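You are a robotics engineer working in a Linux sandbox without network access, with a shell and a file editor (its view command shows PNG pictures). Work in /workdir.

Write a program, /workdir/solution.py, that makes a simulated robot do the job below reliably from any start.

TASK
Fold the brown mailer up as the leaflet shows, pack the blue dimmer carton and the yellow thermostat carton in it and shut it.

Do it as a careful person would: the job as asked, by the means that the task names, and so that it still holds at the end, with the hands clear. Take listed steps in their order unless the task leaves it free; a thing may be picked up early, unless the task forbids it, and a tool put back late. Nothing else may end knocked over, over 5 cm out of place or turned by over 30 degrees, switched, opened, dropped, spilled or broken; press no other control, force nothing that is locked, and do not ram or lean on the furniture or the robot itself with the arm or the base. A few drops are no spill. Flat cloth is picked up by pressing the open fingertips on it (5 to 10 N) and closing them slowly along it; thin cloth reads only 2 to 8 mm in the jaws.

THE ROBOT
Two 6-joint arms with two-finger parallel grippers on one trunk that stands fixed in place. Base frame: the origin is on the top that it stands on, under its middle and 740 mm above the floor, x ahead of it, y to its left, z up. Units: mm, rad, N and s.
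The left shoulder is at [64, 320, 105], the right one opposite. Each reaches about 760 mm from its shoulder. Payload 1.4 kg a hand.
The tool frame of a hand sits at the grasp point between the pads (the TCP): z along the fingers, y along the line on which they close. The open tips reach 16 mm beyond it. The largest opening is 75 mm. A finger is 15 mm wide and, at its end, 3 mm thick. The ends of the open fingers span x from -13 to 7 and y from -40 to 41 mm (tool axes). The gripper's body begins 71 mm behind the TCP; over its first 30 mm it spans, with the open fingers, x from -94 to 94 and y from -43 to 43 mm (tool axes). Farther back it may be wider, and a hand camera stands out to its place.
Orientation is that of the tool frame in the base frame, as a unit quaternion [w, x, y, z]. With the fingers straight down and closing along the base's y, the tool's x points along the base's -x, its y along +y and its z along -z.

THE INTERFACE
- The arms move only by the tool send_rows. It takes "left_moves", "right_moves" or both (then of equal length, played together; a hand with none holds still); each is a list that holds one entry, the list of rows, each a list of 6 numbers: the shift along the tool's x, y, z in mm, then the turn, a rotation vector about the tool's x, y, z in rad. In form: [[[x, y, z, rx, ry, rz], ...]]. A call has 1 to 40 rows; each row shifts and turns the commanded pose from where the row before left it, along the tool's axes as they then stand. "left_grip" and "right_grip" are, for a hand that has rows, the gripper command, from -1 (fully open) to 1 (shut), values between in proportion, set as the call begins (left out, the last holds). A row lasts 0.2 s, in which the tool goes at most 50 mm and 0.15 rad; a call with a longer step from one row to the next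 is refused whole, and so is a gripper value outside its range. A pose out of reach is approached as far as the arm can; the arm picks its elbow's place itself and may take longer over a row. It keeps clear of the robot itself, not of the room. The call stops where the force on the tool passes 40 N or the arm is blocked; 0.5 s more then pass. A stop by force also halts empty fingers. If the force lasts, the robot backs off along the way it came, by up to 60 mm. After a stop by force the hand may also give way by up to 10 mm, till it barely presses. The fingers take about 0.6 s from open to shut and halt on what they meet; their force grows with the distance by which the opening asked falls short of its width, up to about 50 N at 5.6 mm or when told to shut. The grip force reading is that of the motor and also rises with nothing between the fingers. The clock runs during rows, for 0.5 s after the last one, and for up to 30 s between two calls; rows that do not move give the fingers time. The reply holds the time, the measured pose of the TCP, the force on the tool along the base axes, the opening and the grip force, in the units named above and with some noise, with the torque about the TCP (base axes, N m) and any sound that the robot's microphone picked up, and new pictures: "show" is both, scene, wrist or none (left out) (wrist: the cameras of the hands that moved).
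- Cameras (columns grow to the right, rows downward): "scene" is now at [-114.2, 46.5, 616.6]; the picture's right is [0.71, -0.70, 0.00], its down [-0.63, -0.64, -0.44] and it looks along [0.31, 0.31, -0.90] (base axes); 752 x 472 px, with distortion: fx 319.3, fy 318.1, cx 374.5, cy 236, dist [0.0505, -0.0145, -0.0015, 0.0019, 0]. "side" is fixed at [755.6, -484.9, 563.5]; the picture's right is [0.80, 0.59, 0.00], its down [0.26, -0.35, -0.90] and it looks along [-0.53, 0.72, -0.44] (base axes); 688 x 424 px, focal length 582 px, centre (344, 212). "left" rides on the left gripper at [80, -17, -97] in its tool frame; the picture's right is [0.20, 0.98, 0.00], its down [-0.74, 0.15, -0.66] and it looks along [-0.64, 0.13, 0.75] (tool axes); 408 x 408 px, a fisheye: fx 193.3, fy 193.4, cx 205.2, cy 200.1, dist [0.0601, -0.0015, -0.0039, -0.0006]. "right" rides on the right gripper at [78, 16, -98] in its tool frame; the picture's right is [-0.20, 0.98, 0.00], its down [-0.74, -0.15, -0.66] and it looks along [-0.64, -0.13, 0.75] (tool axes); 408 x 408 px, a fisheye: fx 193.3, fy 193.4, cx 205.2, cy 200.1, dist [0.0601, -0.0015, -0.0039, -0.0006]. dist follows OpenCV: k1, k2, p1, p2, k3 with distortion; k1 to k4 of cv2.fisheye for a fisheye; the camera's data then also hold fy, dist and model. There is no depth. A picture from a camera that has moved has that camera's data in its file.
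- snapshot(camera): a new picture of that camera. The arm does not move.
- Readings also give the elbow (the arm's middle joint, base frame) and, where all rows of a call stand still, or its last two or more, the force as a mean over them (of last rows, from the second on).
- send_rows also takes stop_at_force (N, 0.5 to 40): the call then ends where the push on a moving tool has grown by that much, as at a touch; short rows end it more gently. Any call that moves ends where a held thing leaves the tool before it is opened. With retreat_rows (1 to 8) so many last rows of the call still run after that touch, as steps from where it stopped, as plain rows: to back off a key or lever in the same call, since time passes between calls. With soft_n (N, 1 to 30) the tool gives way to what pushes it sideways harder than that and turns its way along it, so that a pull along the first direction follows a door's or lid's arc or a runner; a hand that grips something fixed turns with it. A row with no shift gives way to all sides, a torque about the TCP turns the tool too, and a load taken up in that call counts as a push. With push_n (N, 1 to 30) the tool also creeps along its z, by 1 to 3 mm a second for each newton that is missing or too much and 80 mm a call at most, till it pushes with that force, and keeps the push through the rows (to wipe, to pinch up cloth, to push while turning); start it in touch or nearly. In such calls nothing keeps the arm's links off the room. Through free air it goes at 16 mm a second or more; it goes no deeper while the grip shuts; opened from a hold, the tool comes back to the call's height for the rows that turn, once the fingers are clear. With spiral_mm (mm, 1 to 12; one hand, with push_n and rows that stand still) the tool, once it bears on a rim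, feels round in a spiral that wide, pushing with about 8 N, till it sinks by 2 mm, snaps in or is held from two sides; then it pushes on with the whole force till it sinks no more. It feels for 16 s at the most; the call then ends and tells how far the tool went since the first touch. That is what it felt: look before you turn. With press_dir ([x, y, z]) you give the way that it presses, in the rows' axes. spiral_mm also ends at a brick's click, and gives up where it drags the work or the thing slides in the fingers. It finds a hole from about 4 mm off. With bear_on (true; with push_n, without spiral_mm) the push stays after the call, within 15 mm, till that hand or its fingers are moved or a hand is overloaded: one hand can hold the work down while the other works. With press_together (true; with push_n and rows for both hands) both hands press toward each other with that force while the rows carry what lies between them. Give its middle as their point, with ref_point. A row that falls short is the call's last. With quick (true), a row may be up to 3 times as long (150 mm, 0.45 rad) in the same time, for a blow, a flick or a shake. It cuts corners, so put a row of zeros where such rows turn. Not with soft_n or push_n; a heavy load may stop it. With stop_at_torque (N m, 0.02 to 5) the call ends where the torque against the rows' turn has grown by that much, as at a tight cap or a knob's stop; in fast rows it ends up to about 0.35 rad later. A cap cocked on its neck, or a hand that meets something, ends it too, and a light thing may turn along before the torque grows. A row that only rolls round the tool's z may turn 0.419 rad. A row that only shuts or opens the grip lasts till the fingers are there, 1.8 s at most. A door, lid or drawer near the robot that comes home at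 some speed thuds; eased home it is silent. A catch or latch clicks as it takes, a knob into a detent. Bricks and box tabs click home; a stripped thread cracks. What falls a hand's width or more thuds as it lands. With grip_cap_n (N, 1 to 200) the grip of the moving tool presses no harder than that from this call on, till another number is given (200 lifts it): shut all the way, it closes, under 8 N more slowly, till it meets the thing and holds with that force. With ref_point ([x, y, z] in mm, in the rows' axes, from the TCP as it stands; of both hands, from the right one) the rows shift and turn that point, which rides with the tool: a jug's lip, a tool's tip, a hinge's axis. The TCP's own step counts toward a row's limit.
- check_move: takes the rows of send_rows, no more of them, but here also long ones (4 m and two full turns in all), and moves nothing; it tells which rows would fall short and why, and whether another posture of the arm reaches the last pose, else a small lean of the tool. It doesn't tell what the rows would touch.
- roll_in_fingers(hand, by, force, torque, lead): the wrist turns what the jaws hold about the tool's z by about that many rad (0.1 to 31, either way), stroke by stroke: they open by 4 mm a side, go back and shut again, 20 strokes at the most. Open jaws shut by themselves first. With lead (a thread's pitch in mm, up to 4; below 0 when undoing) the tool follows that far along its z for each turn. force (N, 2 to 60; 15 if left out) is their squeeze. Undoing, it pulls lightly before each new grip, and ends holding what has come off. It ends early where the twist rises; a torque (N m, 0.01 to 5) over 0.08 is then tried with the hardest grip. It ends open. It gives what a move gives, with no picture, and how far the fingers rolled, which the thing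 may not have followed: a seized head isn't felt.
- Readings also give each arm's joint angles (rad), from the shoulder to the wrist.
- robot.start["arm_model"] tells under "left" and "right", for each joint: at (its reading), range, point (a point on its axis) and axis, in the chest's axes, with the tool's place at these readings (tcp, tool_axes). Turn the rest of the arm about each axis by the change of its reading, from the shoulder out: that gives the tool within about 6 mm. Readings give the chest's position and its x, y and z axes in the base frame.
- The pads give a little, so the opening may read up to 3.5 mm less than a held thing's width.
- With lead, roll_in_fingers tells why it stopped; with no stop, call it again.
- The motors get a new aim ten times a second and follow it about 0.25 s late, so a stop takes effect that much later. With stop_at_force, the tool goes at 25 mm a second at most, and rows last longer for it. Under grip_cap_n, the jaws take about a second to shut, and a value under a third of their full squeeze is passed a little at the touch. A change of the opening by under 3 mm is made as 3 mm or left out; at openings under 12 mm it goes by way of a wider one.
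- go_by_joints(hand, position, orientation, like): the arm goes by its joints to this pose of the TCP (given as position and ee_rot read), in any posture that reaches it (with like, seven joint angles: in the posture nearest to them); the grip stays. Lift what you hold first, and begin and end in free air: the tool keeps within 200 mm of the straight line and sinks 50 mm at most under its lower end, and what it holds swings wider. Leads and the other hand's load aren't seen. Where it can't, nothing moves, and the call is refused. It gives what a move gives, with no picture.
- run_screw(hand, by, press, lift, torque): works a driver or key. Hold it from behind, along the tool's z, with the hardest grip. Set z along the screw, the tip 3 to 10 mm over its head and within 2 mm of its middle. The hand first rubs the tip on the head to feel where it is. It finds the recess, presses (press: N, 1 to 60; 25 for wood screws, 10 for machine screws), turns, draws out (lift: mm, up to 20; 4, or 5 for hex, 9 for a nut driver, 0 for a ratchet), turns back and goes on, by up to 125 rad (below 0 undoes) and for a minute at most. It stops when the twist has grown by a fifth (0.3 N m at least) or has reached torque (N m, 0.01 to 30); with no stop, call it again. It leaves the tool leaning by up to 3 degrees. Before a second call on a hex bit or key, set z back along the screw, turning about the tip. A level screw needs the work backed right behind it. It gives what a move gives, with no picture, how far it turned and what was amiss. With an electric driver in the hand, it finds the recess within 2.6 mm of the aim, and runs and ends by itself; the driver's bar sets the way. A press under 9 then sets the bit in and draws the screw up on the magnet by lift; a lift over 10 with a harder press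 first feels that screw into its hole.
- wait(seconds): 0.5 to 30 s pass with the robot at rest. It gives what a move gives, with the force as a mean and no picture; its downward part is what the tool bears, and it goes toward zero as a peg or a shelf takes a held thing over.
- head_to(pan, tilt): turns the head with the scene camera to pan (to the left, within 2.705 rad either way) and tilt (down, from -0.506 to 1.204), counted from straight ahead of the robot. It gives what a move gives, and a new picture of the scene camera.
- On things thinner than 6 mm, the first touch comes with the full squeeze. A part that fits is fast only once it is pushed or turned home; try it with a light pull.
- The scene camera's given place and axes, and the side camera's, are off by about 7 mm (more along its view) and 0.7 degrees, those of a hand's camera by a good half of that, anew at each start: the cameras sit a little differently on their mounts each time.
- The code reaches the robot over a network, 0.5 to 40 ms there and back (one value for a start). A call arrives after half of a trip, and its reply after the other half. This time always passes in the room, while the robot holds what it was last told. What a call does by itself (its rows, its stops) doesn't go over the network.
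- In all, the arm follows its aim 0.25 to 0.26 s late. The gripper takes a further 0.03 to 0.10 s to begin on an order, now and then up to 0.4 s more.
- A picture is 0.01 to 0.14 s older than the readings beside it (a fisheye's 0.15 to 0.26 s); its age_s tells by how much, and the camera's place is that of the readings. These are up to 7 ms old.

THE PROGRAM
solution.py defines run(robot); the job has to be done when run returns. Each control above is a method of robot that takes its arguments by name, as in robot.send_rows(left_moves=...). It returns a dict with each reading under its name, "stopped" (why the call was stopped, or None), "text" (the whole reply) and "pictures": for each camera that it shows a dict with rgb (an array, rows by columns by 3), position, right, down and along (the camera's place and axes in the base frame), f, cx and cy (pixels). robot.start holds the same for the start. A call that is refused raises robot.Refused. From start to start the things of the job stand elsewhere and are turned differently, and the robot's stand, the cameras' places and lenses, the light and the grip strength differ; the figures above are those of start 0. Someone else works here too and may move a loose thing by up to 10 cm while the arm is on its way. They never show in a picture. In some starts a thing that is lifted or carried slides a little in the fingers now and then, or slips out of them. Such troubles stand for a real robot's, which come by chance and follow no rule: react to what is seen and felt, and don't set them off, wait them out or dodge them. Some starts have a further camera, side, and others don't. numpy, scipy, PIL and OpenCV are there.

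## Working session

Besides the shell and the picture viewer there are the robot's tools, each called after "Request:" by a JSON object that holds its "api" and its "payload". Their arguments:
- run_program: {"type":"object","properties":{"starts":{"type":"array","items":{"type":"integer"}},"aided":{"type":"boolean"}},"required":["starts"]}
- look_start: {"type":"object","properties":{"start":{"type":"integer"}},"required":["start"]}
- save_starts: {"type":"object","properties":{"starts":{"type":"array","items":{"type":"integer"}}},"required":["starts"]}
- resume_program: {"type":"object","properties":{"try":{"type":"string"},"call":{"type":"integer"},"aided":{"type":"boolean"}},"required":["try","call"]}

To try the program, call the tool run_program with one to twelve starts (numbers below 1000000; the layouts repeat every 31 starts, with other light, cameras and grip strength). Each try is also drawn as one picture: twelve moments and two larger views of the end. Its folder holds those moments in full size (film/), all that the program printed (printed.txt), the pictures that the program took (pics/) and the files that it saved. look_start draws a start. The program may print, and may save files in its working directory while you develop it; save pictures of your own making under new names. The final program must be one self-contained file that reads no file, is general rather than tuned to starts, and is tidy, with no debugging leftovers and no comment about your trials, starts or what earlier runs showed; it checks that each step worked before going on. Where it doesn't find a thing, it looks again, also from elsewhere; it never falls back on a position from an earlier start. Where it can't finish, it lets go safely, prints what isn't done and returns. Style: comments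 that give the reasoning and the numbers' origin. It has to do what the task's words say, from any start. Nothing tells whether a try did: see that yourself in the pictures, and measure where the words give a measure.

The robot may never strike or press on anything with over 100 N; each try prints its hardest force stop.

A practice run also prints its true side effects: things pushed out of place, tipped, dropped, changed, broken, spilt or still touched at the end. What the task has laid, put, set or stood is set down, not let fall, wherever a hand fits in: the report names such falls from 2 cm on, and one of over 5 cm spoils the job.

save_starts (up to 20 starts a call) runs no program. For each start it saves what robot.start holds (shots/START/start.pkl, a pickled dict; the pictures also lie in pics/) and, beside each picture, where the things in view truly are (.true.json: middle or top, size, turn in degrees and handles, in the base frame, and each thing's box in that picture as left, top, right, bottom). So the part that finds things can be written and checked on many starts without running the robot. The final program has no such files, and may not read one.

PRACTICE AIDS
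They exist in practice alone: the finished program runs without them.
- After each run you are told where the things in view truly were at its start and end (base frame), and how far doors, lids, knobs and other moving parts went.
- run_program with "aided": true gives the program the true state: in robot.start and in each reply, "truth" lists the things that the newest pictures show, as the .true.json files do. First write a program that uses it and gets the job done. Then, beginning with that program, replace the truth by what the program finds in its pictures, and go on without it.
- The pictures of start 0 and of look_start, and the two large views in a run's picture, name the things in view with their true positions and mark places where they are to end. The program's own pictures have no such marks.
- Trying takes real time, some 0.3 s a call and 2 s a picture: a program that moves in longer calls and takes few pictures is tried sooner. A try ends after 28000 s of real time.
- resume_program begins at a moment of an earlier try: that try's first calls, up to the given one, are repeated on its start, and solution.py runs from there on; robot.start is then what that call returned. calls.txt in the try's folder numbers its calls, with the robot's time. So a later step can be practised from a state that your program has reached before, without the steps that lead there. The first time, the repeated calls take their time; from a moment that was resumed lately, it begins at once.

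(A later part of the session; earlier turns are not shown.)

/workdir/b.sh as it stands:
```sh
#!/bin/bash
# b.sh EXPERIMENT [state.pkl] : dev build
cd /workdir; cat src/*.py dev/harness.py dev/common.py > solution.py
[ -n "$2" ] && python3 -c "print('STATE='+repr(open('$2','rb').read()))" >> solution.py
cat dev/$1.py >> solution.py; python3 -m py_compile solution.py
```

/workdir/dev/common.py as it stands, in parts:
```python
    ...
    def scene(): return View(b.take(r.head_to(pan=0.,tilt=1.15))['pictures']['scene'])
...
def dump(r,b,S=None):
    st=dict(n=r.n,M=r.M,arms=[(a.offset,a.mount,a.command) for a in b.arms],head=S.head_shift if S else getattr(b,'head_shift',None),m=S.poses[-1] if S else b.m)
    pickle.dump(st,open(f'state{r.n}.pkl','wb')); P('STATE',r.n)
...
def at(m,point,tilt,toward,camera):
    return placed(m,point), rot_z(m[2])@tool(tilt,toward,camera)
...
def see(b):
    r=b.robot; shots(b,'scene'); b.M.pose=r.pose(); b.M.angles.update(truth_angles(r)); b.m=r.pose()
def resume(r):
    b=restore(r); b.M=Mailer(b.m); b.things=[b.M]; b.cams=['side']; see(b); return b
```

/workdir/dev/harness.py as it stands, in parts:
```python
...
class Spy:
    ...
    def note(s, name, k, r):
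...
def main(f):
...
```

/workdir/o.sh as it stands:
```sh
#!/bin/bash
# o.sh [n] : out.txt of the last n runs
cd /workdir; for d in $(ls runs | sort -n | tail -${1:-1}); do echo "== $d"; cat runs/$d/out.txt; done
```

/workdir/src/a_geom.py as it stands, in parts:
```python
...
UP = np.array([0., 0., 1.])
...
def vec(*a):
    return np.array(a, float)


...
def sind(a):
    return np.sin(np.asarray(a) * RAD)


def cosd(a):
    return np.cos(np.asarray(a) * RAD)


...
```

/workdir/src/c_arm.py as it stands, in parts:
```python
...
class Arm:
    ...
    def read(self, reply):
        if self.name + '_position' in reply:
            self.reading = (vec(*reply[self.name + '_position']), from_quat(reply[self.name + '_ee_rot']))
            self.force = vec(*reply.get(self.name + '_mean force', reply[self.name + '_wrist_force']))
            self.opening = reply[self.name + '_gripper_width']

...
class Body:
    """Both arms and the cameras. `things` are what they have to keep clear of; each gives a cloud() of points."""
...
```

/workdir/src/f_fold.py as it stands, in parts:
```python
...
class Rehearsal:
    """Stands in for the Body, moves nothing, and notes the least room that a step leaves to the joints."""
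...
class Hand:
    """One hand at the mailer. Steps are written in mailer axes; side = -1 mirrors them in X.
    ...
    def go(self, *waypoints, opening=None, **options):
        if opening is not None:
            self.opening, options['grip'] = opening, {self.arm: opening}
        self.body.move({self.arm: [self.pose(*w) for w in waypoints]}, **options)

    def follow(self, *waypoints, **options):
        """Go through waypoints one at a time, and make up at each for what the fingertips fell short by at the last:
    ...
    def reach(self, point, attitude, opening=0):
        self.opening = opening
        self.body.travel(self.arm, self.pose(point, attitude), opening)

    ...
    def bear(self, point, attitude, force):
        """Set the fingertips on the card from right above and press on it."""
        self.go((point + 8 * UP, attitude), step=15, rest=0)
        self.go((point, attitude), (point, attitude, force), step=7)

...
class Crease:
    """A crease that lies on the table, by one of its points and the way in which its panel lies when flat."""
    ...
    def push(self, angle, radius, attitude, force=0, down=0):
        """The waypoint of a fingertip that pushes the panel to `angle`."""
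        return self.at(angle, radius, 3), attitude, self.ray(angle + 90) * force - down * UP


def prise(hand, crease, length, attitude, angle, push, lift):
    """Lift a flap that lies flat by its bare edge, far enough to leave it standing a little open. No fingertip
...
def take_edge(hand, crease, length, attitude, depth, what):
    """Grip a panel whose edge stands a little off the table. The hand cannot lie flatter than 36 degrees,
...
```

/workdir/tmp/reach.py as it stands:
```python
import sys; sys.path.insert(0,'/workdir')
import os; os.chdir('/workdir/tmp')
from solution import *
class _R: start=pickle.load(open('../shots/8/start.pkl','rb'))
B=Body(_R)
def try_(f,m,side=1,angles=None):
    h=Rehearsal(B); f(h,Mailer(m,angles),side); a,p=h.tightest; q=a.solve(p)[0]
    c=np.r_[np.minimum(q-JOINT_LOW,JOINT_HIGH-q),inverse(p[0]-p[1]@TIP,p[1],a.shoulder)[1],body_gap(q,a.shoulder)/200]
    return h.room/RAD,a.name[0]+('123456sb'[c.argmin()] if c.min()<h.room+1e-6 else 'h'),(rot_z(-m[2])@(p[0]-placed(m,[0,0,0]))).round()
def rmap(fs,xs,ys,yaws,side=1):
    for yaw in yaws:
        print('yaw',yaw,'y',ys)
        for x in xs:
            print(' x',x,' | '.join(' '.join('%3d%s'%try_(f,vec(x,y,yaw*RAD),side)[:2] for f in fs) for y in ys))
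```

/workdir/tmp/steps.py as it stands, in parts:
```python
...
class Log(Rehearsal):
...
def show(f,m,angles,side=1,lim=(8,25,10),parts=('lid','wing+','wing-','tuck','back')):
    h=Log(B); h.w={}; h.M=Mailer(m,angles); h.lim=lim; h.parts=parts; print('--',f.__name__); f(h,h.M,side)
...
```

```bash
cd /workdir; ./o.sh | cut -c1-260; CROP=200,40,640,424 python3 dev/sheet.py L side 1 999 300 1400
```

```text
== 048_start8
141 front ear: l [-4.4 -8.8  2.7] e[47.5 39.9 54.5] F[-3.4 -0.8 16.8] w0 r [111.4 -86.9  24.5] e[ 62.4 -25.4   4.5] F[16.1  2.3 12.9] w0 | M[292.0, 0.0] -90.0 t0 bw=77 fw=94 lbe=-13 lfe=-16 rbe=-13 rfe=23
145 back ear: l [-4.3 -8.9  2.5] e[48.5 40.8 54.2] F[-2.5  0.4 15. ] w0 r [55.8 43.7  8.5] e[  5.7 -15.9 -11.5] F[ 3.5 -5.8 -0.4] w0 | M[294.0, 0.0] -89.0 t0 bw=63 fw=81 lbe=-10 lfe=-16 rbe=155 rfe=12
149 ears: l [-28.3 -12.5  75.4] e[ 0.9 -2.  -3.6] F[ 1.   1.3 -0.7] w0 r [ 91.1 -14.   86.8] e[ 0.3  0.6 -3.2] F[-0.3 -0.7 -1.2] w0 | M[294.0, 0.0] -89.0 t0 bw=59 fw=81 lbe=-8 lfe=-16 rbe=80 rfe=12
STATE 150
160 lifted True: l [109.3 -13.8   4.9] e[45.9 31.9 65.8] F[-4.8  0.3 14.2] w0 r [203.4   3.4  46.9] e[41.7 -3.5 -3.3] F[8.5 0.3 4.3] w0 | M[293.0, -1.0] -89.0 t0 bw=59 fw=81 lbe=-8 lfe=-16 rbe=80 rfe=12 riw=32 rwt=14
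163 prised: l [109.3 -13.8   4.9] e[45.9 31.9 65.8] F[-5.   0.3 13.3] w0 r [245.2   2.6  26.7] e[1.2 1.6 0.7] F[ 0. -3. -1.] w0 | M[293.0, -1.0] -89.0 t0 bw=59 fw=81 lbe=-9 lfe=-16 rbe=80 rfe=12 riw=11
167 follow [206.5   0.   24.9] lag [-3.3 -1.3  0.9]: l [109.5 -13.8   4.9] e[46.  31.9 65.8] F[-4.  -0.4 13.8] w0 r [209.7   2.7  23.8] e[ 9.8  2.1 -7.4] F[ 5.1  2.9 -1.3] w0 | M[293.0, -1.0] -89.0 t0 bw=59 fw=81 lbe=-9 lfe=-16 rbe=80 rfe=12 riw=23 rwt=9
170 follow [188.6   0.   45. ] lag [-0.  -2.8  0.5]: l [109.5 -13.8   4.9] e[46.  31.9 65.8] F[-4.7 -0.3 13.6] w0 r [183.5   2.9  45.5] e[ 8.4  4.5 -9.1] F[ 2.5 -0.2 -2.8] w0 | M[293.0, -1.0] -89.0 t0 bw=59 fw=81 lbe=-9 lfe=-16 rbe=80 rfe=12 riw=39 rwt=25
173 follow [163.    0.   53.5] lag [ 0.9 -3.  -0.3]: l [109.5 -13.8   4.9] e[46.  31.9 65.8] F[-4.2  0.2 12.5] w0 r [160.9   1.2  54.4] e[ 6.4  4.6 -4.9] F[ 3.1  1.8 -0.4] w0 | M[293.0, -1.0] -89.0 t0 bw=59 fw=81 lbe=-9 lfe=-16 rbe=80 rfe=12 riw=43 rwt=48
176 follow [136.6   0.   48. ] lag [-8.2 -4.1  3.5]: l [109.5 -13.8   4.9] e[46.  31.9 65.8] F[-4.  -0.7 13. ] w0 r [146.9   2.5  43.4] e[14.1  6.2 -4.7] F[8.6 1.8 3.3] w0 | M[293.0, -1.0] -89.0 t0 bw=60 fw=80 lbe=-9 lfe=-16 rbe=80 rfe=12 riw=42 rwt=68
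179 follow [119.1   0.   33.8] lag [-26.9  -9.4   9.5]: l [112.1 -13.8   4.8] e[46.9 30.5 65.7] F[-6.1 -0.8 14.4] w0 r [151.3   6.5  24.4] e[37.  12.9 -8.5] F[17.4  1.  10. ] w0 | M[288.0, 3.0] -86.0 t0 bw=60 fw=76 lbe=-9 lfe=-16 rbe=80 rfe=16 riw=20 rwt=87
182 follow [112.2   0.   22.1] lag [-25.8 -12.3   9.1]: l [119.1 -14.7   5. ] e[48.8 25.7 65.9] F[-6.8  0.8 14.2] w0 r [139.2   6.6  17.6] e[38.6 17.8 -4.6] F[18.8 -0.4 13. ] w0 | M[276.0, 11.0] -80.0 t0 bw=62 fw=71 lbe=-9 lfe=-15 rbe=80 rfe=5 riw=7 rwt=134
185 folded: l [118.2 -14.5   5.1] e[48.9 25.7 66. ] F[-5.5  0.7 13.8] w0 r [220.5 -15.8  85.1] e[ 0.1  1.  -3. ] F[-0.1  4.4 -0.7] w0 | M[276.0, 10.0] -80.0 t0 bw=62 fw=71 lbe=-9 lfe=-15 rbe=80 rfe=7 riw=20 rwt=68
188 inner: l [110.6 -17.9  84.1] e[-0.8 -3.2 -4.9] F[-2.9 -2.6 -1.3] w0 r [220.7 -15.6  85.2] e[ 0.3  1.2 -2.9] F[-0.5  0.1 -1.5] w0 | M[276.0, 10.0] -80.0 t0 bw=62 fw=71 lfe=-15 rbe=80 rfe=7 riw=20 rwt=68
STATE 189
calls 189 t 327.0 cpu 1
13
```

View /workdir/tmp/s.png

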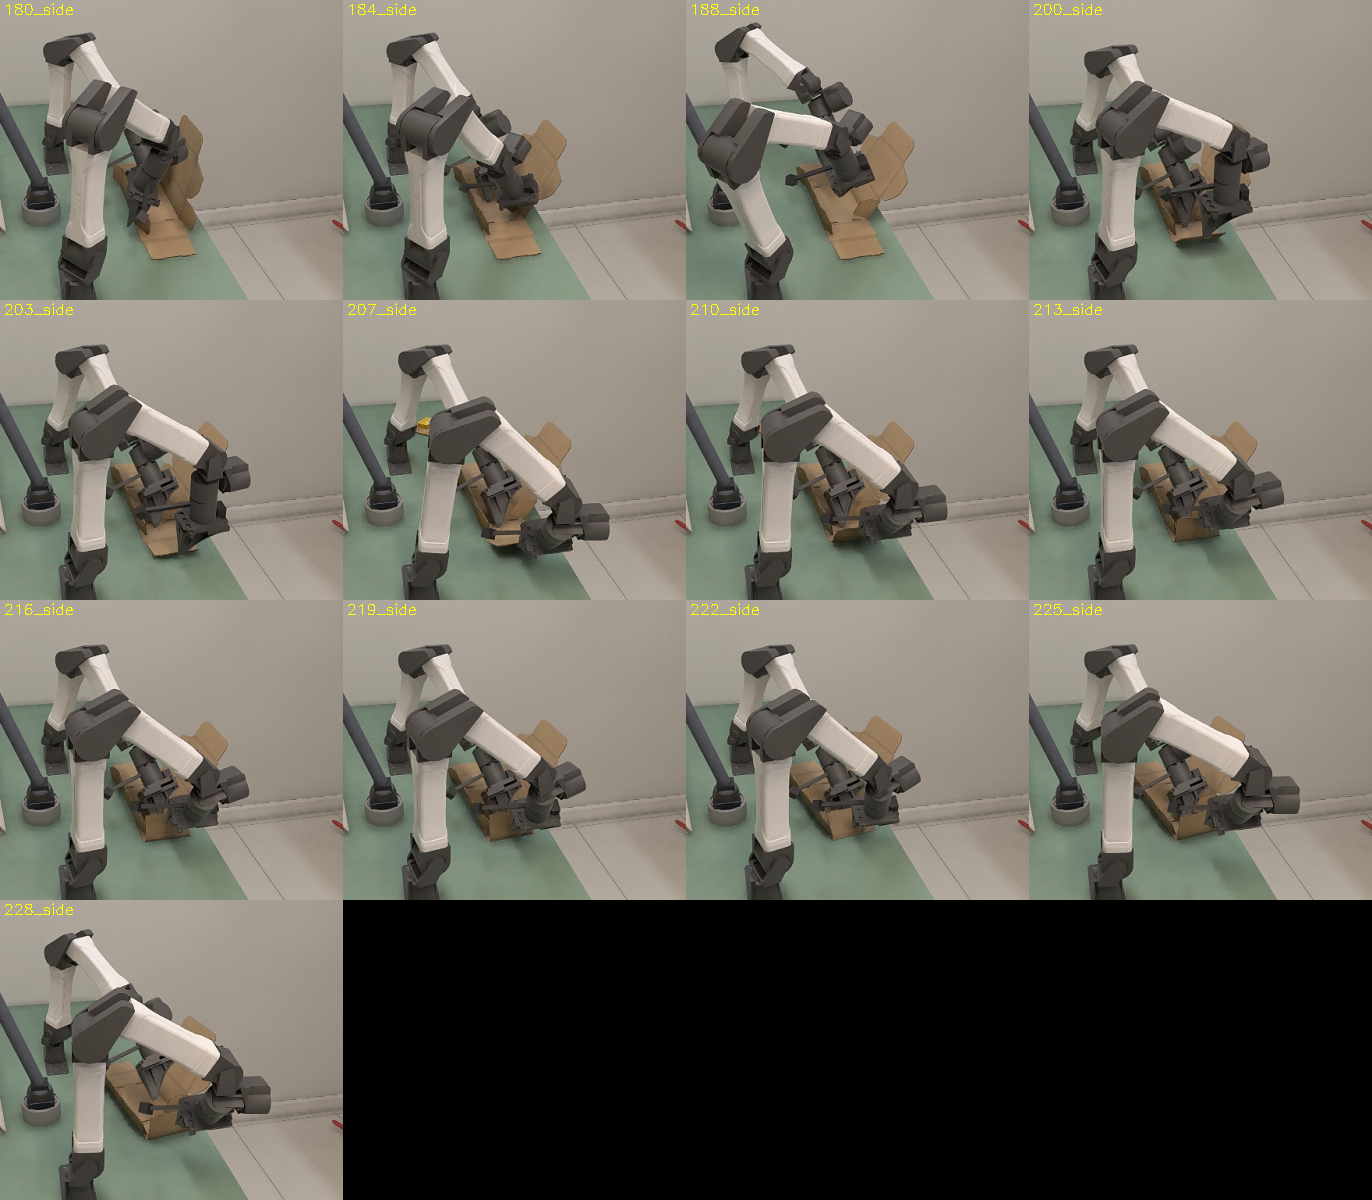

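```bash
cd /workdir; python3 tmp/lg.py L 134 146 r | cut -c1-200; python3 - <<'E'
import cv2,numpy as np,glob
d='runs/048_start8/pics/'
a=cv2.imread(d+'180_side.png')[130:330,280:480]; s=sorted(glob.glob(d+'*scene.png')); print(s[:4])
b=cv2.imread(d+'179_scene.png')[110:310,290:490]; c=cv2.imread(d+'183_scene.png')[110:310,290:490]
im=np.hstack([cv2.resize(x,None,fx=2.4,fy=2.4,interpolation=cv2.INTER_CUBIC) for x in (a,b,c)]); cv2.imwrite('tmp/s.png',(255*(im/255.)**.7).astype(np.uint8))
E
```

```text
135 send t=259.9 | r [400.2 -57.5 109.9] e[ 1.2  3.5 -0.1] F[-0.7  1.6  0.5] w75 oz-0.3 
136 send t=263.6 | r [ 136.3 -100.4   78.9] e[ 1.6  1.3 -1.1] F[-0.8  0.4  0.9] w0 oz-0.3 
137 send t=265.1 | r [ 136.4 -100.4   78.8] e[ 1.7  1.3 -1.2] F[-1.4  0.9  1.4] w0 oz-0.3 
138 send t=268.8 | r [ 137.5 -101.4   78.7] e[ 1.8  1.3 -1.3] F[0.4 1.2 0.7] w0 oz-0.3 
139 send t=274.9 | r [111.4 -86.9  24.5] e[ 62.4 -25.4   4.5] F[16.1  2.3 12.9] w0 oz-0.3 
142 send t=279.5 | r [176.8  34.9  69.7] e[ 0.2  1.  -0.3] F[-0.6  1.1  1.8] w0 oz-0.3 
143 send t=286.8 | r [55.8 43.7  8.5] e[  5.7 -15.9 -11.5] F[ 3.5 -5.8 -0.4] w0 oz-0.3 
146 send t=289.4 | r [ 91.1 -14.2  86.7] e[ 0.4  0.4 -3.3] F[ 0.8 -1.1 -2.5] w0 oz-0.3 
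['runs/048_start8/pics/171_scene.png', 'runs/048_start8/pics/172_scene.png', 'runs/048_start8/pics/179_scene.png', 'runs/048_start8/pics/183_scene.png']
```

View /workdir/tmp/s.png

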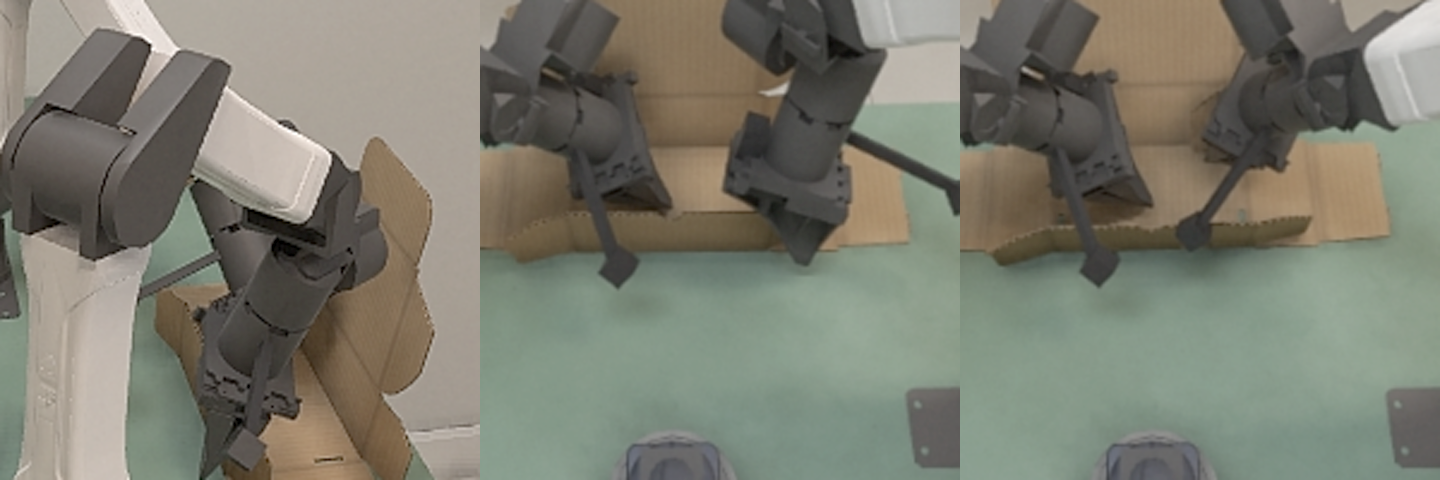

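```bash
cd /workdir
cat > src/g_side.py <<'E'


# ------------------------------------------------------------------ the double side walls

ON_FLOOR, LEANING = vec(-25, -10, 4), (17, 0, -90, 15)          # where the holder stands while a side is made


def fold_ears(hand):
    """Sweep both ears of one side round past square, so far that they stay within reach of the outer wall."""
    def swept(end, angle, attitude):
        # Half way up and near the free end: lower, the fingertip wedges under the ear; higher, it tips the wall.
        ray, ahead = vec(cosd(angle), -end * sind(angle), 0), vec(-sind(angle), -end * cosd(angle), 0)
        return vec(90, end * 65, 35) + 44 * ray - 5 * ahead, attitude, 2.5 * ahead * (angle > -20)

    front = [swept(-1, a, (tilt, toward, -90, 0)) for a, tilt, toward in (
        (-40, 48, 125), (0, 48, 125), (35, 50, 140), (70, 50, 165), (105, 48, 180), (130, 45, 185), (150, 45, 190))]
    hand.reach(front[0][0] + vec(15, -15, 50), front[0][1])
    for w in front:
        hand.go(w, step=10)
        hand.body.note('front ear')
    hand.go(front[-3][:2], (vec(125, -10, 50), front[3][1]), (vec(175, 30, 60), (50, 180, -90, 0)), step=18, rest=0)
    back = [swept(1, a, attitude) for a, attitude in (
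        (-40, (50, 180, -90, 0)), (0, (50, 180, -90, 0)), (35, (50, 178, -92, 0)), (70, (48, 160, -105, 0)), (105, (46, 140, -115, 0)),
        (130, (44, 125, -115, 0)), (150, (44, 118, -115, 0)))]
    hand.go((vec(175, 95, 42), back[0][1]), step=18, rest=0)
    for w in back:
        hand.go(w, step=10)
        hand.body.note('back ear')
    hand.go(back[-3][:2], (vec(125, 5, 55), back[3][1]), (vec(180, 0, 70), (35, 180, -90, 5)), step=18)
    hand.mailer.angles.update({ear + '+-'[hand.side < 0]: 72 for ear in ('front ear', 'back ear')})


def crease_side(hand):
    """Lift the side flap, take it by the inner wall and bend that up against the outer one."""
    flap, upright = Crease((93.3, -12), (1, 0)), (4, 180, -90, 3)

    def gripped(outer, inner):
        return flap.at(outer, 65) + flap.ray(inner) * 33, (90 - inner, 180, -90, 8)

    hand.go((flap.at(0, 150) + 45 * UP, upright))
    prise(hand, flap, 129.7, upright, 36, 11, 3)
    hand.body.note('prised')
    take_edge(hand, flap, 129.7, gripped(38, 38)[1], 32, 'inner wall')
    for outer, inner in ((25, 55), (12, 75), (2, 100), (2, 122), (20, 115), (35, 108), (50, 105)):
        hand.go(gripped(outer, inner), step=10)
        hand.body.note(f'twisted {outer} {inner}')
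    hand.go(gripped(25, 85), step=12, rest=0)
    hand.go((gripped(22, 80)[0] + vec(18, 0, 0), gripped(22, 80)[1]), opening=45, rest=2)
    hand.go((gripped(22, 80)[0] + vec(28, 0, 50), gripped(22, 80)[1]))
    hand.body.note('released')


def make_side(body, mailer, side):
    holder, hand = (Hand(body, arm, mailer, side) for arm in body.arms[::side])
    holder.reach(ON_FLOOR + vec(-10, 0, 75), LEANING)
    holder.bear(ON_FLOOR, LEANING, -25 * UP)
    fold_ears(hand)
    body.mark()
    crease_side(hand)
    body.mark()
E
cat >> dev/common.py <<'E'
def _mark(b):
    r=b.robot
    if type(r._r).__name__!='Fake': see(b)
    dump(r,b)
Body.mark=_mark
Rehearsal.mark=lambda *a:None
E
cat > dev/x8.py <<'E'
def ex(r):
    b=resume(r); L,R=b.arms; b.cams=[]; real=type(r._r).__name__!='Fake'; b.who='r'
    make_side(b,b.M,1); b.who='lr'; b.note('end','side')
run=main(ex)
E
./b.sh x8 runs/047_start8/state133.pkl; N=3 python3 tmp/dry.py 8 291 -1 -90 | cut -c1-200; cd tmp; python3 -c "
from steps import *; Log.mark=lambda s:0; show(make_side,A,UPW)"
```

```text
202 end: l [-25. -10.   4.] e[-0.  0. -0.] F[-0.3 -0.3  0.6] w0 r [165.1 -12.  112.3] e[ 0. -0.  0.] F[0.2 0.2 0.2] w45 | M[291.0, -1.0] -90.0 t0 
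calls 202 t 0.0 cpu 0

-- make_side
r [ 53. -50.  37.] room 29b hands 89 lid 0(32) table 50
r [ 83. -21.  35.] room 23b hands 121 lid 8(10) table 58
r [232. -12.  49.] room 6b hands 241 lid 128(4) table 53
r [224. -12.  30.] room 6b hands 239 lid 123(8) table 34
r [192. -12.  30.] room 6b hands 209 lid 95(8) table 34
r [180. -12.  43.] room 7b hands 194 lid 84(8) table 47
r [141. -12.  32.] room 114 hands -6 lid 9(10) table 74
```

```bash
cd /workdir; sed -i 's/(130, 45, 185), (150, 45, 190)/(130, 47, 178), (150, 47, 178)/; s/(2, 100), (2, 122), (20, 115), (35, 108), (50, 105)/(2, 95), (2, 112), (20, 106), (35, 102), (50, 100)/; s/vec(-25, -10, 4), (17, 0, -90, 15)/vec(-25, -10, 4), (20, 0, -90, 15)/' src/g_side.py; ./b.sh x8 runs/047_start8/state133.pkl; cd tmp; python3 -c "
from steps import *; Log.mark=lambda s:0; show(make_side,A,UPW)"
```

```text
-- make_side
r [ 83. -21.  35.] room 23b hands 126 lid 8(10) table 58
r [232. -12.  49.] room 6b hands 251 lid 128(4) table 53
r [224. -12.  30.] room 6b hands 249 lid 123(8) table 34
r [192. -12.  30.] room 6b hands 218 lid 95(8) table 34
r [180. -12.  43.] room 7b hands 204 lid 84(8) table 47
```

Request:
{"api": "resume_program", "payload": {"try": "047_start8", "call": 133, "aided": true}}

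```text
start 8: the program ran to its end; ended at 335 s after 62 calls; force stops 0; side effects: spares box is still touched; picture: runs/049_start8/film.png
truly, at the start (base frame, mm): brown mailer middle [219.0, 135.0, 2.0], turned 94.0 degrees; blue dimmer carton middle [252.0, 468.0, 19.0], turned 48.0 degrees; brown mailer inside top [215.0, 135.0, 3.0], turned 94.0 degrees; yellow thermostat carton middle [185.0, 528.0, 17.0], turned 48.0 degrees; order board middle [220.0, 497.0, 4.0], turned 48.0 degrees; brown mailer left inner wall middle [233.0, -59.0, 2.0], turned to 0.0 degrees (shut 90.0, open 0.0); brown mailer left wall top middle [230.0, -25.0, 2.0], turned to 0.0 degrees (shut 90.0, open 0.0); brown mailer left front ear middle [316.0, 25.0, 2.0], turned to -0.0 degrees (shut 90.0, open 0.0); brown mailer left outer wall middle [228.0, 10.0, 2.0], turned to -0.0 degrees (shut 90.0, open 0.0); brown mailer right inner wall middle [205.0, 328.0, 2.0], turned to 0.0 degrees (shut 90.0, open 0.0); brown mailer right wall top middle [207.0, 294.0, 2.0], turned to 0.0 degrees (shut 90.0, open 0.0); brown mailer left back ear middle [138.0, 12.0, 2.0], turned to 0.0 degrees (shut 90.0, open 0.0); brown mailer right back ear middle [122.0, 244.0, 2.0], turned to 0.0 degrees (shut 90.0, open 0.0); brown mailer right outer wall middle [210.0, 259.0, 2.0], turned to -0.0 degrees (shut 90.0, open 0.0)
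truly, at the end (base frame, mm): brown mailer middle [291.0, -1.0, 2.0], turned -90.0 degrees; blue dimmer carton middle [252.0, 468.0, 19.0], turned 48.0 degrees; brown mailer inside top [295.0, -1.0, 3.0], turned -90.0 degrees; yellow thermostat carton middle [185.0, 528.0, 17.0], turned 48.0 degrees; brown mailer right inner wall middle [291.0, -188.0, 32.0], turned to 22.3 degrees (shut 90.0, open 0.0); brown mailer front wall middle [222.0, 0.0, 31.0], turned to 71.2 degrees (shut 90.0, open 0.0); brown mailer right wall top middle [291.0, -160.0, 13.0], turned to 5.3 degrees (shut 90.0, open 0.0); brown mailer back wall middle [362.0, -1.0, 31.0], turned to 67.6 degrees (shut 90.0, open 0.0); brown mailer left outer wall middle [292.0, 124.0, 2.0], turned to 0.6 degrees (shut 90.0, open 0.0); brown mailer left front ear middle [216.0, 115.0, 28.0], turned to -15.4 degrees (shut 90.0, open 0.0); brown mailer left back ear middle [367.0, 115.0, 27.0], turned to -12.5 degrees (shut 90.0, open 0.0); brown mailer right outer wall middle [291.0, -125.0, 7.0], turned to 9.4 degrees (shut 90.0, open 0.0); brown mailer right front ear middle [247.0, -95.0, 38.0], turned to 79.4 degrees (shut 90.0, open 0.0); brown mailer left wall top middle [292.0, 159.0, 2.0], turned to 0.3 degrees (shut 90.0, open 0.0); brown mailer right back ear middle [338.0, -97.0, 39.0], turned to 75.7 degrees (shut 90.0, open 0.0); brown mailer lid middle [396.0, -1.0, 113.0], turned to 0.4 degrees (shut 90.0, open 0.0)
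truly, parts that move: brown mailer left inner wall turns from 90 (shut) to 0 (open) degrees: 0 at the start, 0 to 0 on the way, -0 at the end; brown mailer left wall top turns from 90 (shut) to 0 (open) degrees: 0 at the start, 0 to 0.3 on the way, 0.3 at the end; brown mailer left front ear turns from 90 (shut) to 0 (open) degrees: -0 at the start, -15.5 to -0 on the way, -15.4 at the end; brown mailer left outer wall turns from 90 (shut) to 0 (open) degrees: -0 at the start, -0 to 0.6 on the way, 0.6 at the end; brown mailer right inner wall turns from 90 (shut) to 0 (open) degrees: 0 at the start, 0 to 49.6 on the way, 22.3 at the end; brown mailer right wall top turns from 90 (shut) to 0 (open) degrees: 0 at the start, 0 to 17.2 on the way, 5.3 at the end; brown mailer left back ear turns from 90 (shut) to 0 (open) degrees: 0 at the start, -12.6 to 0 on the way, -12.5 at the end; brown mailer right back ear turns from 90 (shut) to 0 (open) degrees: 0 at the start, -12.6 to 148.6 on the way, 75.7 at the end
```

```bash
cd /workdir; ./o.sh | sed 's/ l[a-z]*=-\?[0-9]*//g' | cut -c1-200
```

```text
== 049_start8
140 front ear: r [121.3 -95.8  34.5] e[ 0.8  1.3 -0.5] F[ 0.7 -0.6  1.5] w0 | M[291.0, -1.0] -90.0 t0 bw=78 fw=79 rfe=-16
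142 front ear: r [135.5 -61.8  38.3] e[ 2.  -2.7 -5.1] F[-1.2 -5.4  2.3] w0 | M[291.0, -1.0] -90.0 t0 bw=78 fw=81 rbe=-13 rfe=12
144 front ear: r [128.4 -38.8  37.3] e[ 2.8 -6.  -8.2] F[-1.1 -7.  -4.9] w0 | M[291.0, -1.0] -90.0 t0 bw=78 fw=87 rbe=-13 rfe=35
146 front ear: r [106.5 -22.4  36.8] e[ 1.  -1.4 -3.8] F[2.3 5.  0.6] w0 | M[291.0, -1.0] -90.0 t0 bw=78 fw=87 rbe=-13 rfe=70
148 front ear: r [ 82.9 -22.1  35. ] e[ 4.1  2.5 -4.3] F[ 1.4 -1.4 -0.7] w0 | M[291.0, -1.0] -90.0 t0 bw=78 fw=78 rbe=-13 rfe=101
150 front ear: r [ 64.1 -32.3  36.1] e[ 1.9  4.8 -1.8] F[ 1.4  2.7 -0.5] w0 | M[291.0, -1.0] -90.0 t0 bw=78 fw=71 rbe=-13 rfe=131
152 front ear: r [ 54.1 -45.6  34.8] e[ 1.1  5.4 -1.4] F[0.6 3.4 1.3] w0 | M[291.0, -1.0] -90.0 t0 bw=78 fw=71 rbe=-13 rfe=155
156 back ear: r [121.3  98.1  32.6] e[ 0.8  1.  -2.4] F[-0.3  0.5  1.1] w0 | M[291.0, -1.0] -90.0 t0 bw=78 fw=71 rbe=-13 rfe=80
158 back ear: r [132.   62.2  32.8] e[-0.9  5.4 -2.1] F[-0.1  2.1 -0.4] w0 | M[291.0, -1.0] -90.0 t0 bw=80 fw=71 rbe=14 rfe=80
160 back ear: r [127.2  39.6  34.3] e[ 2.3  7.4 -2.8] F[ 1.1  3.7 -0.7] w0 | M[291.0, -1.0] -90.0 t0 bw=88 fw=71 rbe=37 rfe=80
162 back ear: r [106.8  23.6  36.8] e[ 2.7  4.9 -1.4] F[ 1.   2.  -0.8] w0 | M[291.0, -1.0] -90.0 t0 bw=88 fw=71 rbe=71 rfe=80
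164 back ear: r [79.4 24.6 39.4] e[ 3.5  0.2 -4.5] F[ 0.8 -2.4  1.3] w0 | M[291.0, -1.0] -90.0 t0 bw=78 fw=71 rbe=106 rfe=80
166 back ear: r [60.  36.7 43.9] e[ 3.4 -0.7 -4.2] F[-1.8  0.5 -2.1] w0 | M[291.0, -1.0] -90.0 t0 bw=68 fw=71 rbe=130 rfe=80
168 back ear: r [50.1 47.4 43.2] e[ 2.6 -3.3 -5.1] F[ 2.2 -2.3  0.3] w0 | M[291.0, -1.0] -90.0 t0 bw=68 fw=71 rbe=149 rfe=80
STATE 170
176 lifted False: r [159.6  -6.5  79.4] e[ 4.9 -3.6 -3.2] F[ 1.4 -1.3 -0.1] w0 | M[291.0, -1.0] -90.0 t0 bw=68 fw=71 rbe=76 rfe=79 riw=19 rwt=3
182 lifted False: r [162.3  -9.   76.9] e[ 7.6 -6.  -5.7] F[ 2.3 -1.  -3.1] w0 | M[291.0, -1.0] -90.0 t0 bw=68 fw=71 rbe=76 rfe=79 riw=44 row=24 rwt=17
188 lifted False: r [159.1  -4.6  77.8] e[ 4.4 -1.6 -4.8] F[ 1.7 -2.7 -1.2] w0 | M[291.0, -1.0] -90.0 t0 bw=68 fw=71 rbe=76 rfe=79 riw=39 row=30 rwt=15
194 lifted False: r [157.6  -3.   76.7] e[ 2.9 -0.1 -5.9] F[ 0.5 -0.9 -2.2] w0 | M[291.0, -1.0] -90.0 t0 bw=68 fw=71 rbe=76 rfe=79 riw=40 row=31 rwt=14
EXC prise:867 < crease_side:1009 < make_side:1027 < ex:1163 Trouble('a flap could not be lifted by its edge')
calls 195 t 335.0 cpu 1
```

```bash
cd /workdir; python3 - <<'E'
s=open('src/g_side.py').read()
i=s.index('def crease_side'); j=s.index('def make_side')
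s=s[:i]+'''def crease_side(hand):
    """Lift the side flap, take it by the inner wall and bend that up against the outer one."""
    outer, inner, upright = Crease((93.3, -12), (1, 0)), Crease((161, -12), (1, 0)), (4, 180, -90, 3)

    def gripped(lift, angle):
        return outer.at(lift, 67) + outer.ray(angle) * 31, (90 - angle, 180, -90, 8)

    hand.go((inner.at(0, 85) + 45 * UP, upright))
    prise(hand, inner, 62, upright, 52, 11, 3)
    hand.body.note('prised')
    take_edge(hand, inner, 62, gripped(0, 38)[1], 31, 'inner wall')
    for lift, angle in ((12, 55), (25, 80), (38, 108), (20, 112), (2, 112), (25, 104), (50, 100)):
        hand.go(gripped(lift, angle), step=10)
        hand.body.note(f'twisted {lift} {angle}')
    point, attitude = gripped(22, 76)
    hand.go((point, attitude), step=12, rest=0)
    hand.go((point + vec(20, 0, 0), attitude), opening=45, rest=2)
    hand.go((point + vec(40, 0, 45), attitude))
    hand.body.note('released')


def roll_side(hand):
    """Push the outer wall up; then one finger keeps it there, and the other rolls the inner wall down over the ears."""
    outer, low = Crease((93.3, -15), (1, 0)), (50, 180, -90, 8)
    hand.go((outer.at(0, 125) + 50 * UP, low), opening=0, rest=0)
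    hand.go((outer.at(0, 90) + 14 * UP, low), (outer.at(0, 76) + 9 * UP, low), (outer.at(0, 56) + 9 * UP, low), step=10, rest=0)
    lag = hand.follow(*(outer.push(a, 55, low, 4) for a in (35, 55, 75, 91)), step=10)
    for opening, x, z, tilt in ((52, 96, 56, 45), (52, 96, 52, 22), (50, 95, 42, 2), (36, 95, 30, 0), (18, 95, 26, 0), (0, 90, 26, 0)):
        hand.go((vec(x, -15, z) + lag * (opening > 40), (tilt, 180, -90, 15), vec(-3, 0, -2) * (opening > 30)), opening=opening, step=8, rest=2)
        hand.body.note(f'rolled {opening} {z}', 'side')
    hand.go((vec(101, -15, 26), (0, 180, -90, 15)), opening=24, rest=2)
    hand.body.note('opened')
    hand.go((vec(101, -15, 95), (0, 180, -90, 15)))


'''+s[j:]
s=s.replace("    crease_side(hand)\n    body.mark()\n","    crease_side(hand)\n    body.mark()\n    roll_side(hand)\n    body.mark()\n")
s=s.replace("""    for w in front:
        hand.go(w, step=10)
        hand.body.note('front ear')
""","    hand.go(*front, step=10)\n").replace("""    for w in back:
        hand.go(w, step=10)
        hand.body.note('back ear')
""","    hand.go(*back, step=10)\n")
open('src/g_side.py','w').write(s)
E
cat > dev/x8.py <<'E'
def ex(r):
    b=resume(r); L,R=b.arms; b.cams=[]; real=type(r._r).__name__!='Fake'; b.who='r'
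    hand=Hand(b,R,b.M,1)
    crease_side(hand); b.mark(); roll_side(hand); b.mark(); b.who='lr'; b.note('end','side')
run=main(ex)
E
./b.sh x8 runs/049_start8/state170.pkl; N=3 python3 tmp/dry.py 8 291 -1 -90 | cut -c1-200; cd tmp; python3 -c "
from steps import *; Log.mark=lambda s:0; show(make_side,A,UPW)"
```

```text
235 end: l [-81.2 -53.1 -45.2] e[0. 0. 0.] F[-0.3 -0.3  0.6] w75 r [ 89. -15.  95.] e[ 0. -0.  0.] F[0.2 0.2 0.2] w24 | M[291.0, -1.0] -90.0 t0 
calls 235 t 0.0 cpu 0

-- make_side
r [ 83. -21.  35.] room 23b hands 126 lid 8(10) table 58
r [232. -12.  49.] room 6b hands 251 lid 128(4) table 53
r [224. -12.  30.] room 6b hands 249 lid 123(8) table 34
r [192. -12.  30.] room 6b hands 218 lid 95(8) table 34
r [182. -12.  29.] room 7b hands 208 lid 87(8) table 33
r [179. -12.  36.] room 7b hands 206 lid 84(8) table 40
r [185. -12.  21.] room 7b hands 230 lid 100(10) table 38
r [218. -15.  52.] room 5b hands 258 lid 131(10) table 72
r [183. -15.  16.] room 7b hands 228 lid 96(10) table 36
```

Request:
{"api": "resume_program", "payload": {"try": "049_start8", "call": 170, "aided": true}}

```text
start 8: the program ran to its end; ended at 347 s after 63 calls; force stops 1, the hardest at 40 N; side effects: spares box right inner is still touched; picture: runs/050_start8/film.png
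truly, at the start (base frame, mm): brown mailer middle [219.0, 135.0, 2.0], turned 94.0 degrees; blue dimmer carton middle [252.0, 468.0, 19.0], turned 48.0 degrees; brown mailer inside top [215.0, 135.0, 3.0], turned 94.0 degrees; yellow thermostat carton middle [185.0, 528.0, 17.0], turned 48.0 degrees; order board middle [220.0, 497.0, 4.0], turned 48.0 degrees; brown mailer left inner wall middle [233.0, -59.0, 2.0], turned to 0.0 degrees (shut 90.0, open 0.0); brown mailer left wall top middle [230.0, -25.0, 2.0], turned to 0.0 degrees (shut 90.0, open 0.0); brown mailer left front ear middle [316.0, 25.0, 2.0], turned to -0.0 degrees (shut 90.0, open 0.0); brown mailer left outer wall middle [228.0, 10.0, 2.0], turned to -0.0 degrees (shut 90.0, open 0.0); brown mailer right inner wall middle [205.0, 328.0, 2.0], turned to 0.0 degrees (shut 90.0, open 0.0); brown mailer right wall top middle [207.0, 294.0, 2.0], turned to 0.0 degrees (shut 90.0, open 0.0); brown mailer left back ear middle [138.0, 12.0, 2.0], turned to 0.0 degrees (shut 90.0, open 0.0); brown mailer right back ear middle [122.0, 244.0, 2.0], turned to 0.0 degrees (shut 90.0, open 0.0); brown mailer right outer wall middle [210.0, 259.0, 2.0], turned to -0.0 degrees (shut 90.0, open 0.0)
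truly, at the end (base frame, mm): brown mailer middle [290.0, -2.0, 2.0], turned -91.0 degrees; blue dimmer carton middle [252.0, 468.0, 19.0], turned 48.0 degrees; brown mailer inside top [294.0, -2.0, 3.0], turned -91.0 degrees; yellow thermostat carton middle [185.0, 528.0, 17.0], turned 48.0 degrees; brown mailer right inner wall middle [289.0, -83.0, 69.0], turned to 95.1 degrees (shut 90.0, open 0.0); brown mailer right wall top middle [288.0, -114.0, 66.0], turned to 10.9 degrees (shut 90.0, open 0.0); brown mailer right front ear middle [244.0, -95.0, 39.0], turned to 82.9 degrees (shut 90.0, open 0.0); brown mailer front wall middle [220.0, -1.0, 31.0], turned to 70.3 degrees (shut 90.0, open 0.0); brown mailer right outer wall middle [289.0, -104.0, 32.0], turned to 73.6 degrees (shut 90.0, open 0.0); brown mailer right back ear middle [335.0, -96.0, 39.0], turned to 82.1 degrees (shut 90.0, open 0.0); brown mailer back wall middle [361.0, -3.0, 31.0], turned to 67.3 degrees (shut 90.0, open 0.0); brown mailer left outer wall middle [291.0, 123.0, 2.0], turned to 0.4 degrees (shut 90.0, open 0.0); brown mailer left front ear middle [217.0, 114.0, 28.0], turned to -11.3 degrees (shut 90.0, open 0.0); brown mailer left back ear middle [366.0, 113.0, 28.0], turned to -9.2 degrees (shut 90.0, open 0.0); brown mailer right lid wing middle [394.0, -109.0, 113.0], turned to 0.2 degrees (shut 90.0, open 0.0); brown mailer left wall top middle [292.0, 158.0, 2.0], turned to 0.2 degrees (shut 90.0, open 0.0)
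truly, parts that move: brown mailer left inner wall turns from 90 (shut) to 0 (open) degrees: 0 at the start, 0 to 0 on the way, -0 at the end; brown mailer left wall top turns from 90 (shut) to 0 (open) degrees: 0 at the start, 0 to 0.3 on the way, 0.2 at the end; brown mailer left front ear turns from 90 (shut) to 0 (open) degrees: -0 at the start, -15.5 to -0 on the way, -11.3 at the end; brown mailer left outer wall turns from 90 (shut) to 0 (open) degrees: -0 at the start, -0 to 0.6 on the way, 0.4 at the end; brown mailer right inner wall turns from 90 (shut) to 0 (open) degrees: 0 at the start, 0 to 113 on the way, 95.1 at the end; brown mailer right wall top turns from 90 (shut) to 0 (open) degrees: 0 at the start, -0.5 to 17 on the way, 10.9 at the end; brown mailer left back ear turns from 90 (shut) to 0 (open) degrees: 0 at the start, -12.6 to 0 on the way, -9.2 at the end; brown mailer right back ear turns from 90 (shut) to 0 (open) degrees: 0 at the start, -12.6 to 148.6 on the way, 82.1 at the end
```

```bash
cd /workdir; ./o.sh | sed 's/ l[a-z]*=-\?[0-9]*//g' | cut -c1-200; CROP=320,160,520,340 python3 dev/sheet.py L side 1 999 270 1250
```

```text
== 050_start8
177 lifted True: r [205.1 -10.3  45.7] e[41.6 -5.6 -4.7] F[8.8 0.8 4.5] w0 | M[291.0, -1.0] -90.0 t0 bw=68 fw=71 rbe=76 rfe=79 riw=29 rwt=15
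179 prised: r [244.8  -9.7  27.2] e[-0.2  2.3  1.2] F[-0.5 -0.1  0.6] w0 | M[291.0, -1.0] -90.0 t0 bw=68 fw=71 rbe=76 rfe=79 riw=8
182 under: r [172.7  -9.2  36.8] e[ 2.   2.8 -2.6] F[ 1.8  0.8 -1.6] w50 | M[291.0, -1.0] -90.0 t0 bw=68 fw=71 rbe=76 rfe=79 riw=15 row=7 rwt=5
185 twisted 12 55: r [173.9  -8.   38. ] e[-1.9  0.9 -2.9] F[ 0.1  0.  -1. ] w2 | M[291.0, -2.0] -91.0 t0 bw=68 fw=71 rbe=76 rfe=79 riw=28 row=12 rwt=14
187 twisted 25 80: r [158.4  -8.5  57.7] e[-0.2  0.7 -2.7] F[ 1.6 -0.8 -1.5] w2 | M[291.0, -2.0] -91.0 t0 bw=68 fw=71 rbe=76 rfe=79 riw=38 row=25 rwt=16
189 twisted 38 108: r [138.7  -9.9  70.8] e[ 3.  -0.3 -1.4] F[ 2.9 -0.1 -0.6] w2 | M[291.0, -2.0] -91.0 t0 bw=68 fw=71 rbe=76 rfe=79 riw=54 row=38 rwt=17
191 twisted 20 112: r [146.7  -9.7  55.1] e[ 2.9 -0.2  1.9] F[1.4 0.6 1.3] w2 | M[291.0, -2.0] -91.0 t0 bw=68 fw=71 rbe=76 rfe=79 riw=72 row=23 rwt=17
193 twisted 2 112: r [151.4  -9.7  35.6] e[ 3.5 -0.2  3. ] F[0.5 1.9 1.9] w2 | M[291.0, -2.0] -91.0 t0 bw=68 fw=71 rbe=76 rfe=79 riw=90 row=7 rwt=16
195 twisted 25 104: r [148.5  -9.4  56.9] e[ 2.8  0.  -3. ] F[-0.7  2.1  0.7] w2 | M[291.0, -2.0] -91.0 t0 bw=68 fw=71 rbe=76 rfe=79 riw=70 row=25 rwt=11
197 twisted 50 100: r [134.7  -9.4  77.7] e[ 4.5  0.3 -5.7] F[ 1.8 -1.4 -2.9] w2 | M[291.0, -2.0] -91.0 t0 bw=68 fw=71 rbe=76 rfe=79 riw=48 row=46 rwt=8
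201 released: r [179.5  -7.4 102.3] e[-0.7  1.4 -4.8] F[-0.6  1.2 -0.8] w45 | M[291.0, -2.0] -91.0 t0 bw=68 fw=71 rbe=76 rfe=79 riw=44 row=19 rwt=6
STATE 202
206 follow [140.1 -15.   30.6] lag [ 5.3 -1.6 -3.9]: r [133.5 -13.   35.5] e[ 2.8  1.4 -9.5] F[ 1.6  1.3 -2. ] w0 | M[291.0, -2.0] -91.0 t0 bw=68 fw=71 rbe=76 rfe=79 riw=44 row=42 rwt=6
208 follow [127.3 -15.   44.8] lag [ 5.4 -2.6 -2.4]: r [127.2 -13.6  43. ] e[  4.    3.3 -11.2] F[ 1.9  0.6 -3.4] w0 | M[291.0, -2.0] -91.0 t0 bw=68 fw=71 rbe=76 rfe=79 riw=44 row=52 rwt=6
210 follow [110.4 -15.   53.8] lag [ 4.2 -2.9 -0.8]: r [111.9 -14.7  51.8] e[  4.6   3.9 -10.1] F[ 2.2  0.5 -2. ] w0 | M[291.0, -2.0] -91.0 t0 bw=68 fw=71 rbe=81 rfe=82 riw=44 row=71 rwt=6
212 follow [ 95.3 -15.   56.5] lag [ 3.5 -1.8  0.5]: r [ 96.1 -16.4  54.9] e[ 3.5  2.7 -8.1] F[ 2.9  1.  -1.7] w0 | M[291.0, -2.0] -91.0 t0 bw=68 fw=71 rbe=89 rfe=89 riw=44 row=89 rwt=6
215 rolled 52 56: r [ 79.3 -18.1  69.4] e[ 0.5  2.5 -4. ] F[ 1.6  1.3 -0.7] w52 | M[291.0, -2.0] -91.0 t0 bw=68 fw=71 rbe=95 rfe=96 riw=56 row=92 rwt=9
218 rolled 52 52: r [ 67.1 -15.8  63. ] e[ 1.   1.5 -1.1] F[ 4.4 -3.  -1.1] w52 | M[291.0, -2.0] -91.0 t0 bw=68 fw=71 rbe=97 rfe=98 riw=79 row=93 rwt=12
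221 rolled 50 42: r [ 63.2 -14.2  50. ] e[ 6.9 -0.   5.7] F[ 6.8 -2.5  4.4] w50 | M[291.0, -2.0] -91.0 t0 bw=68 fw=71 rbe=104 rfe=106 riw=98 row=96 rwt=14
224 rolled 36 30: r [ 70.6 -14.1  48.1] e[11.5 -2.  17.5] F[ 8.8 -3.1 12.6] w41 | M[291.0, -2.0] -91.0 t0 bw=67 fw=70 rbe=91 rfe=92 riw=113 row=91 rwt=10
227 rolled 18 26: r [ 75.4 -12.9  48.3] e[-10.6   2.1  22.3] F[ 2.8 -2.6 15. ] w37 | M[291.0, -2.0] -91.0 t0 bw=67 fw=70 rbe=90 rfe=90 riw=112 row=90 rwt=13
230 rolled 0 26: r [ 75.7 -12.6  48.4] e[-14.3   2.4  22.4] F[ 0.2 -1.6 16.2] w37 | M[291.0, -2.0] -91.0 t0 bw=67 fw=70 rbe=90 rfe=90 riw=112 row=90 rwt=14
232 opened: r [ 75.5 -14.1  48.3] e[-13.3   2.4  22.3] F[ 4.9 -4.6 13.5] w36 | M[291.0, -2.0] -90.0 t0 bw=67 fw=70 rbe=90 rfe=90 riw=112 row=90 rwt=14
  !! call 233 : stopped in row 4 (left hand): the force on the tool passed its limit at 40 N (the readings are from after the stop); the commanded pose is now the measured one
EXC send:573 < move:538 < go:798 < roll_side:1029 < ex:1177 Trouble('stopped in row 4 (left hand): the force on the tool passed its limit at 40 N (the readings are from after the stop); the commanded 
calls 233 t 346.9 cpu 1
6
```

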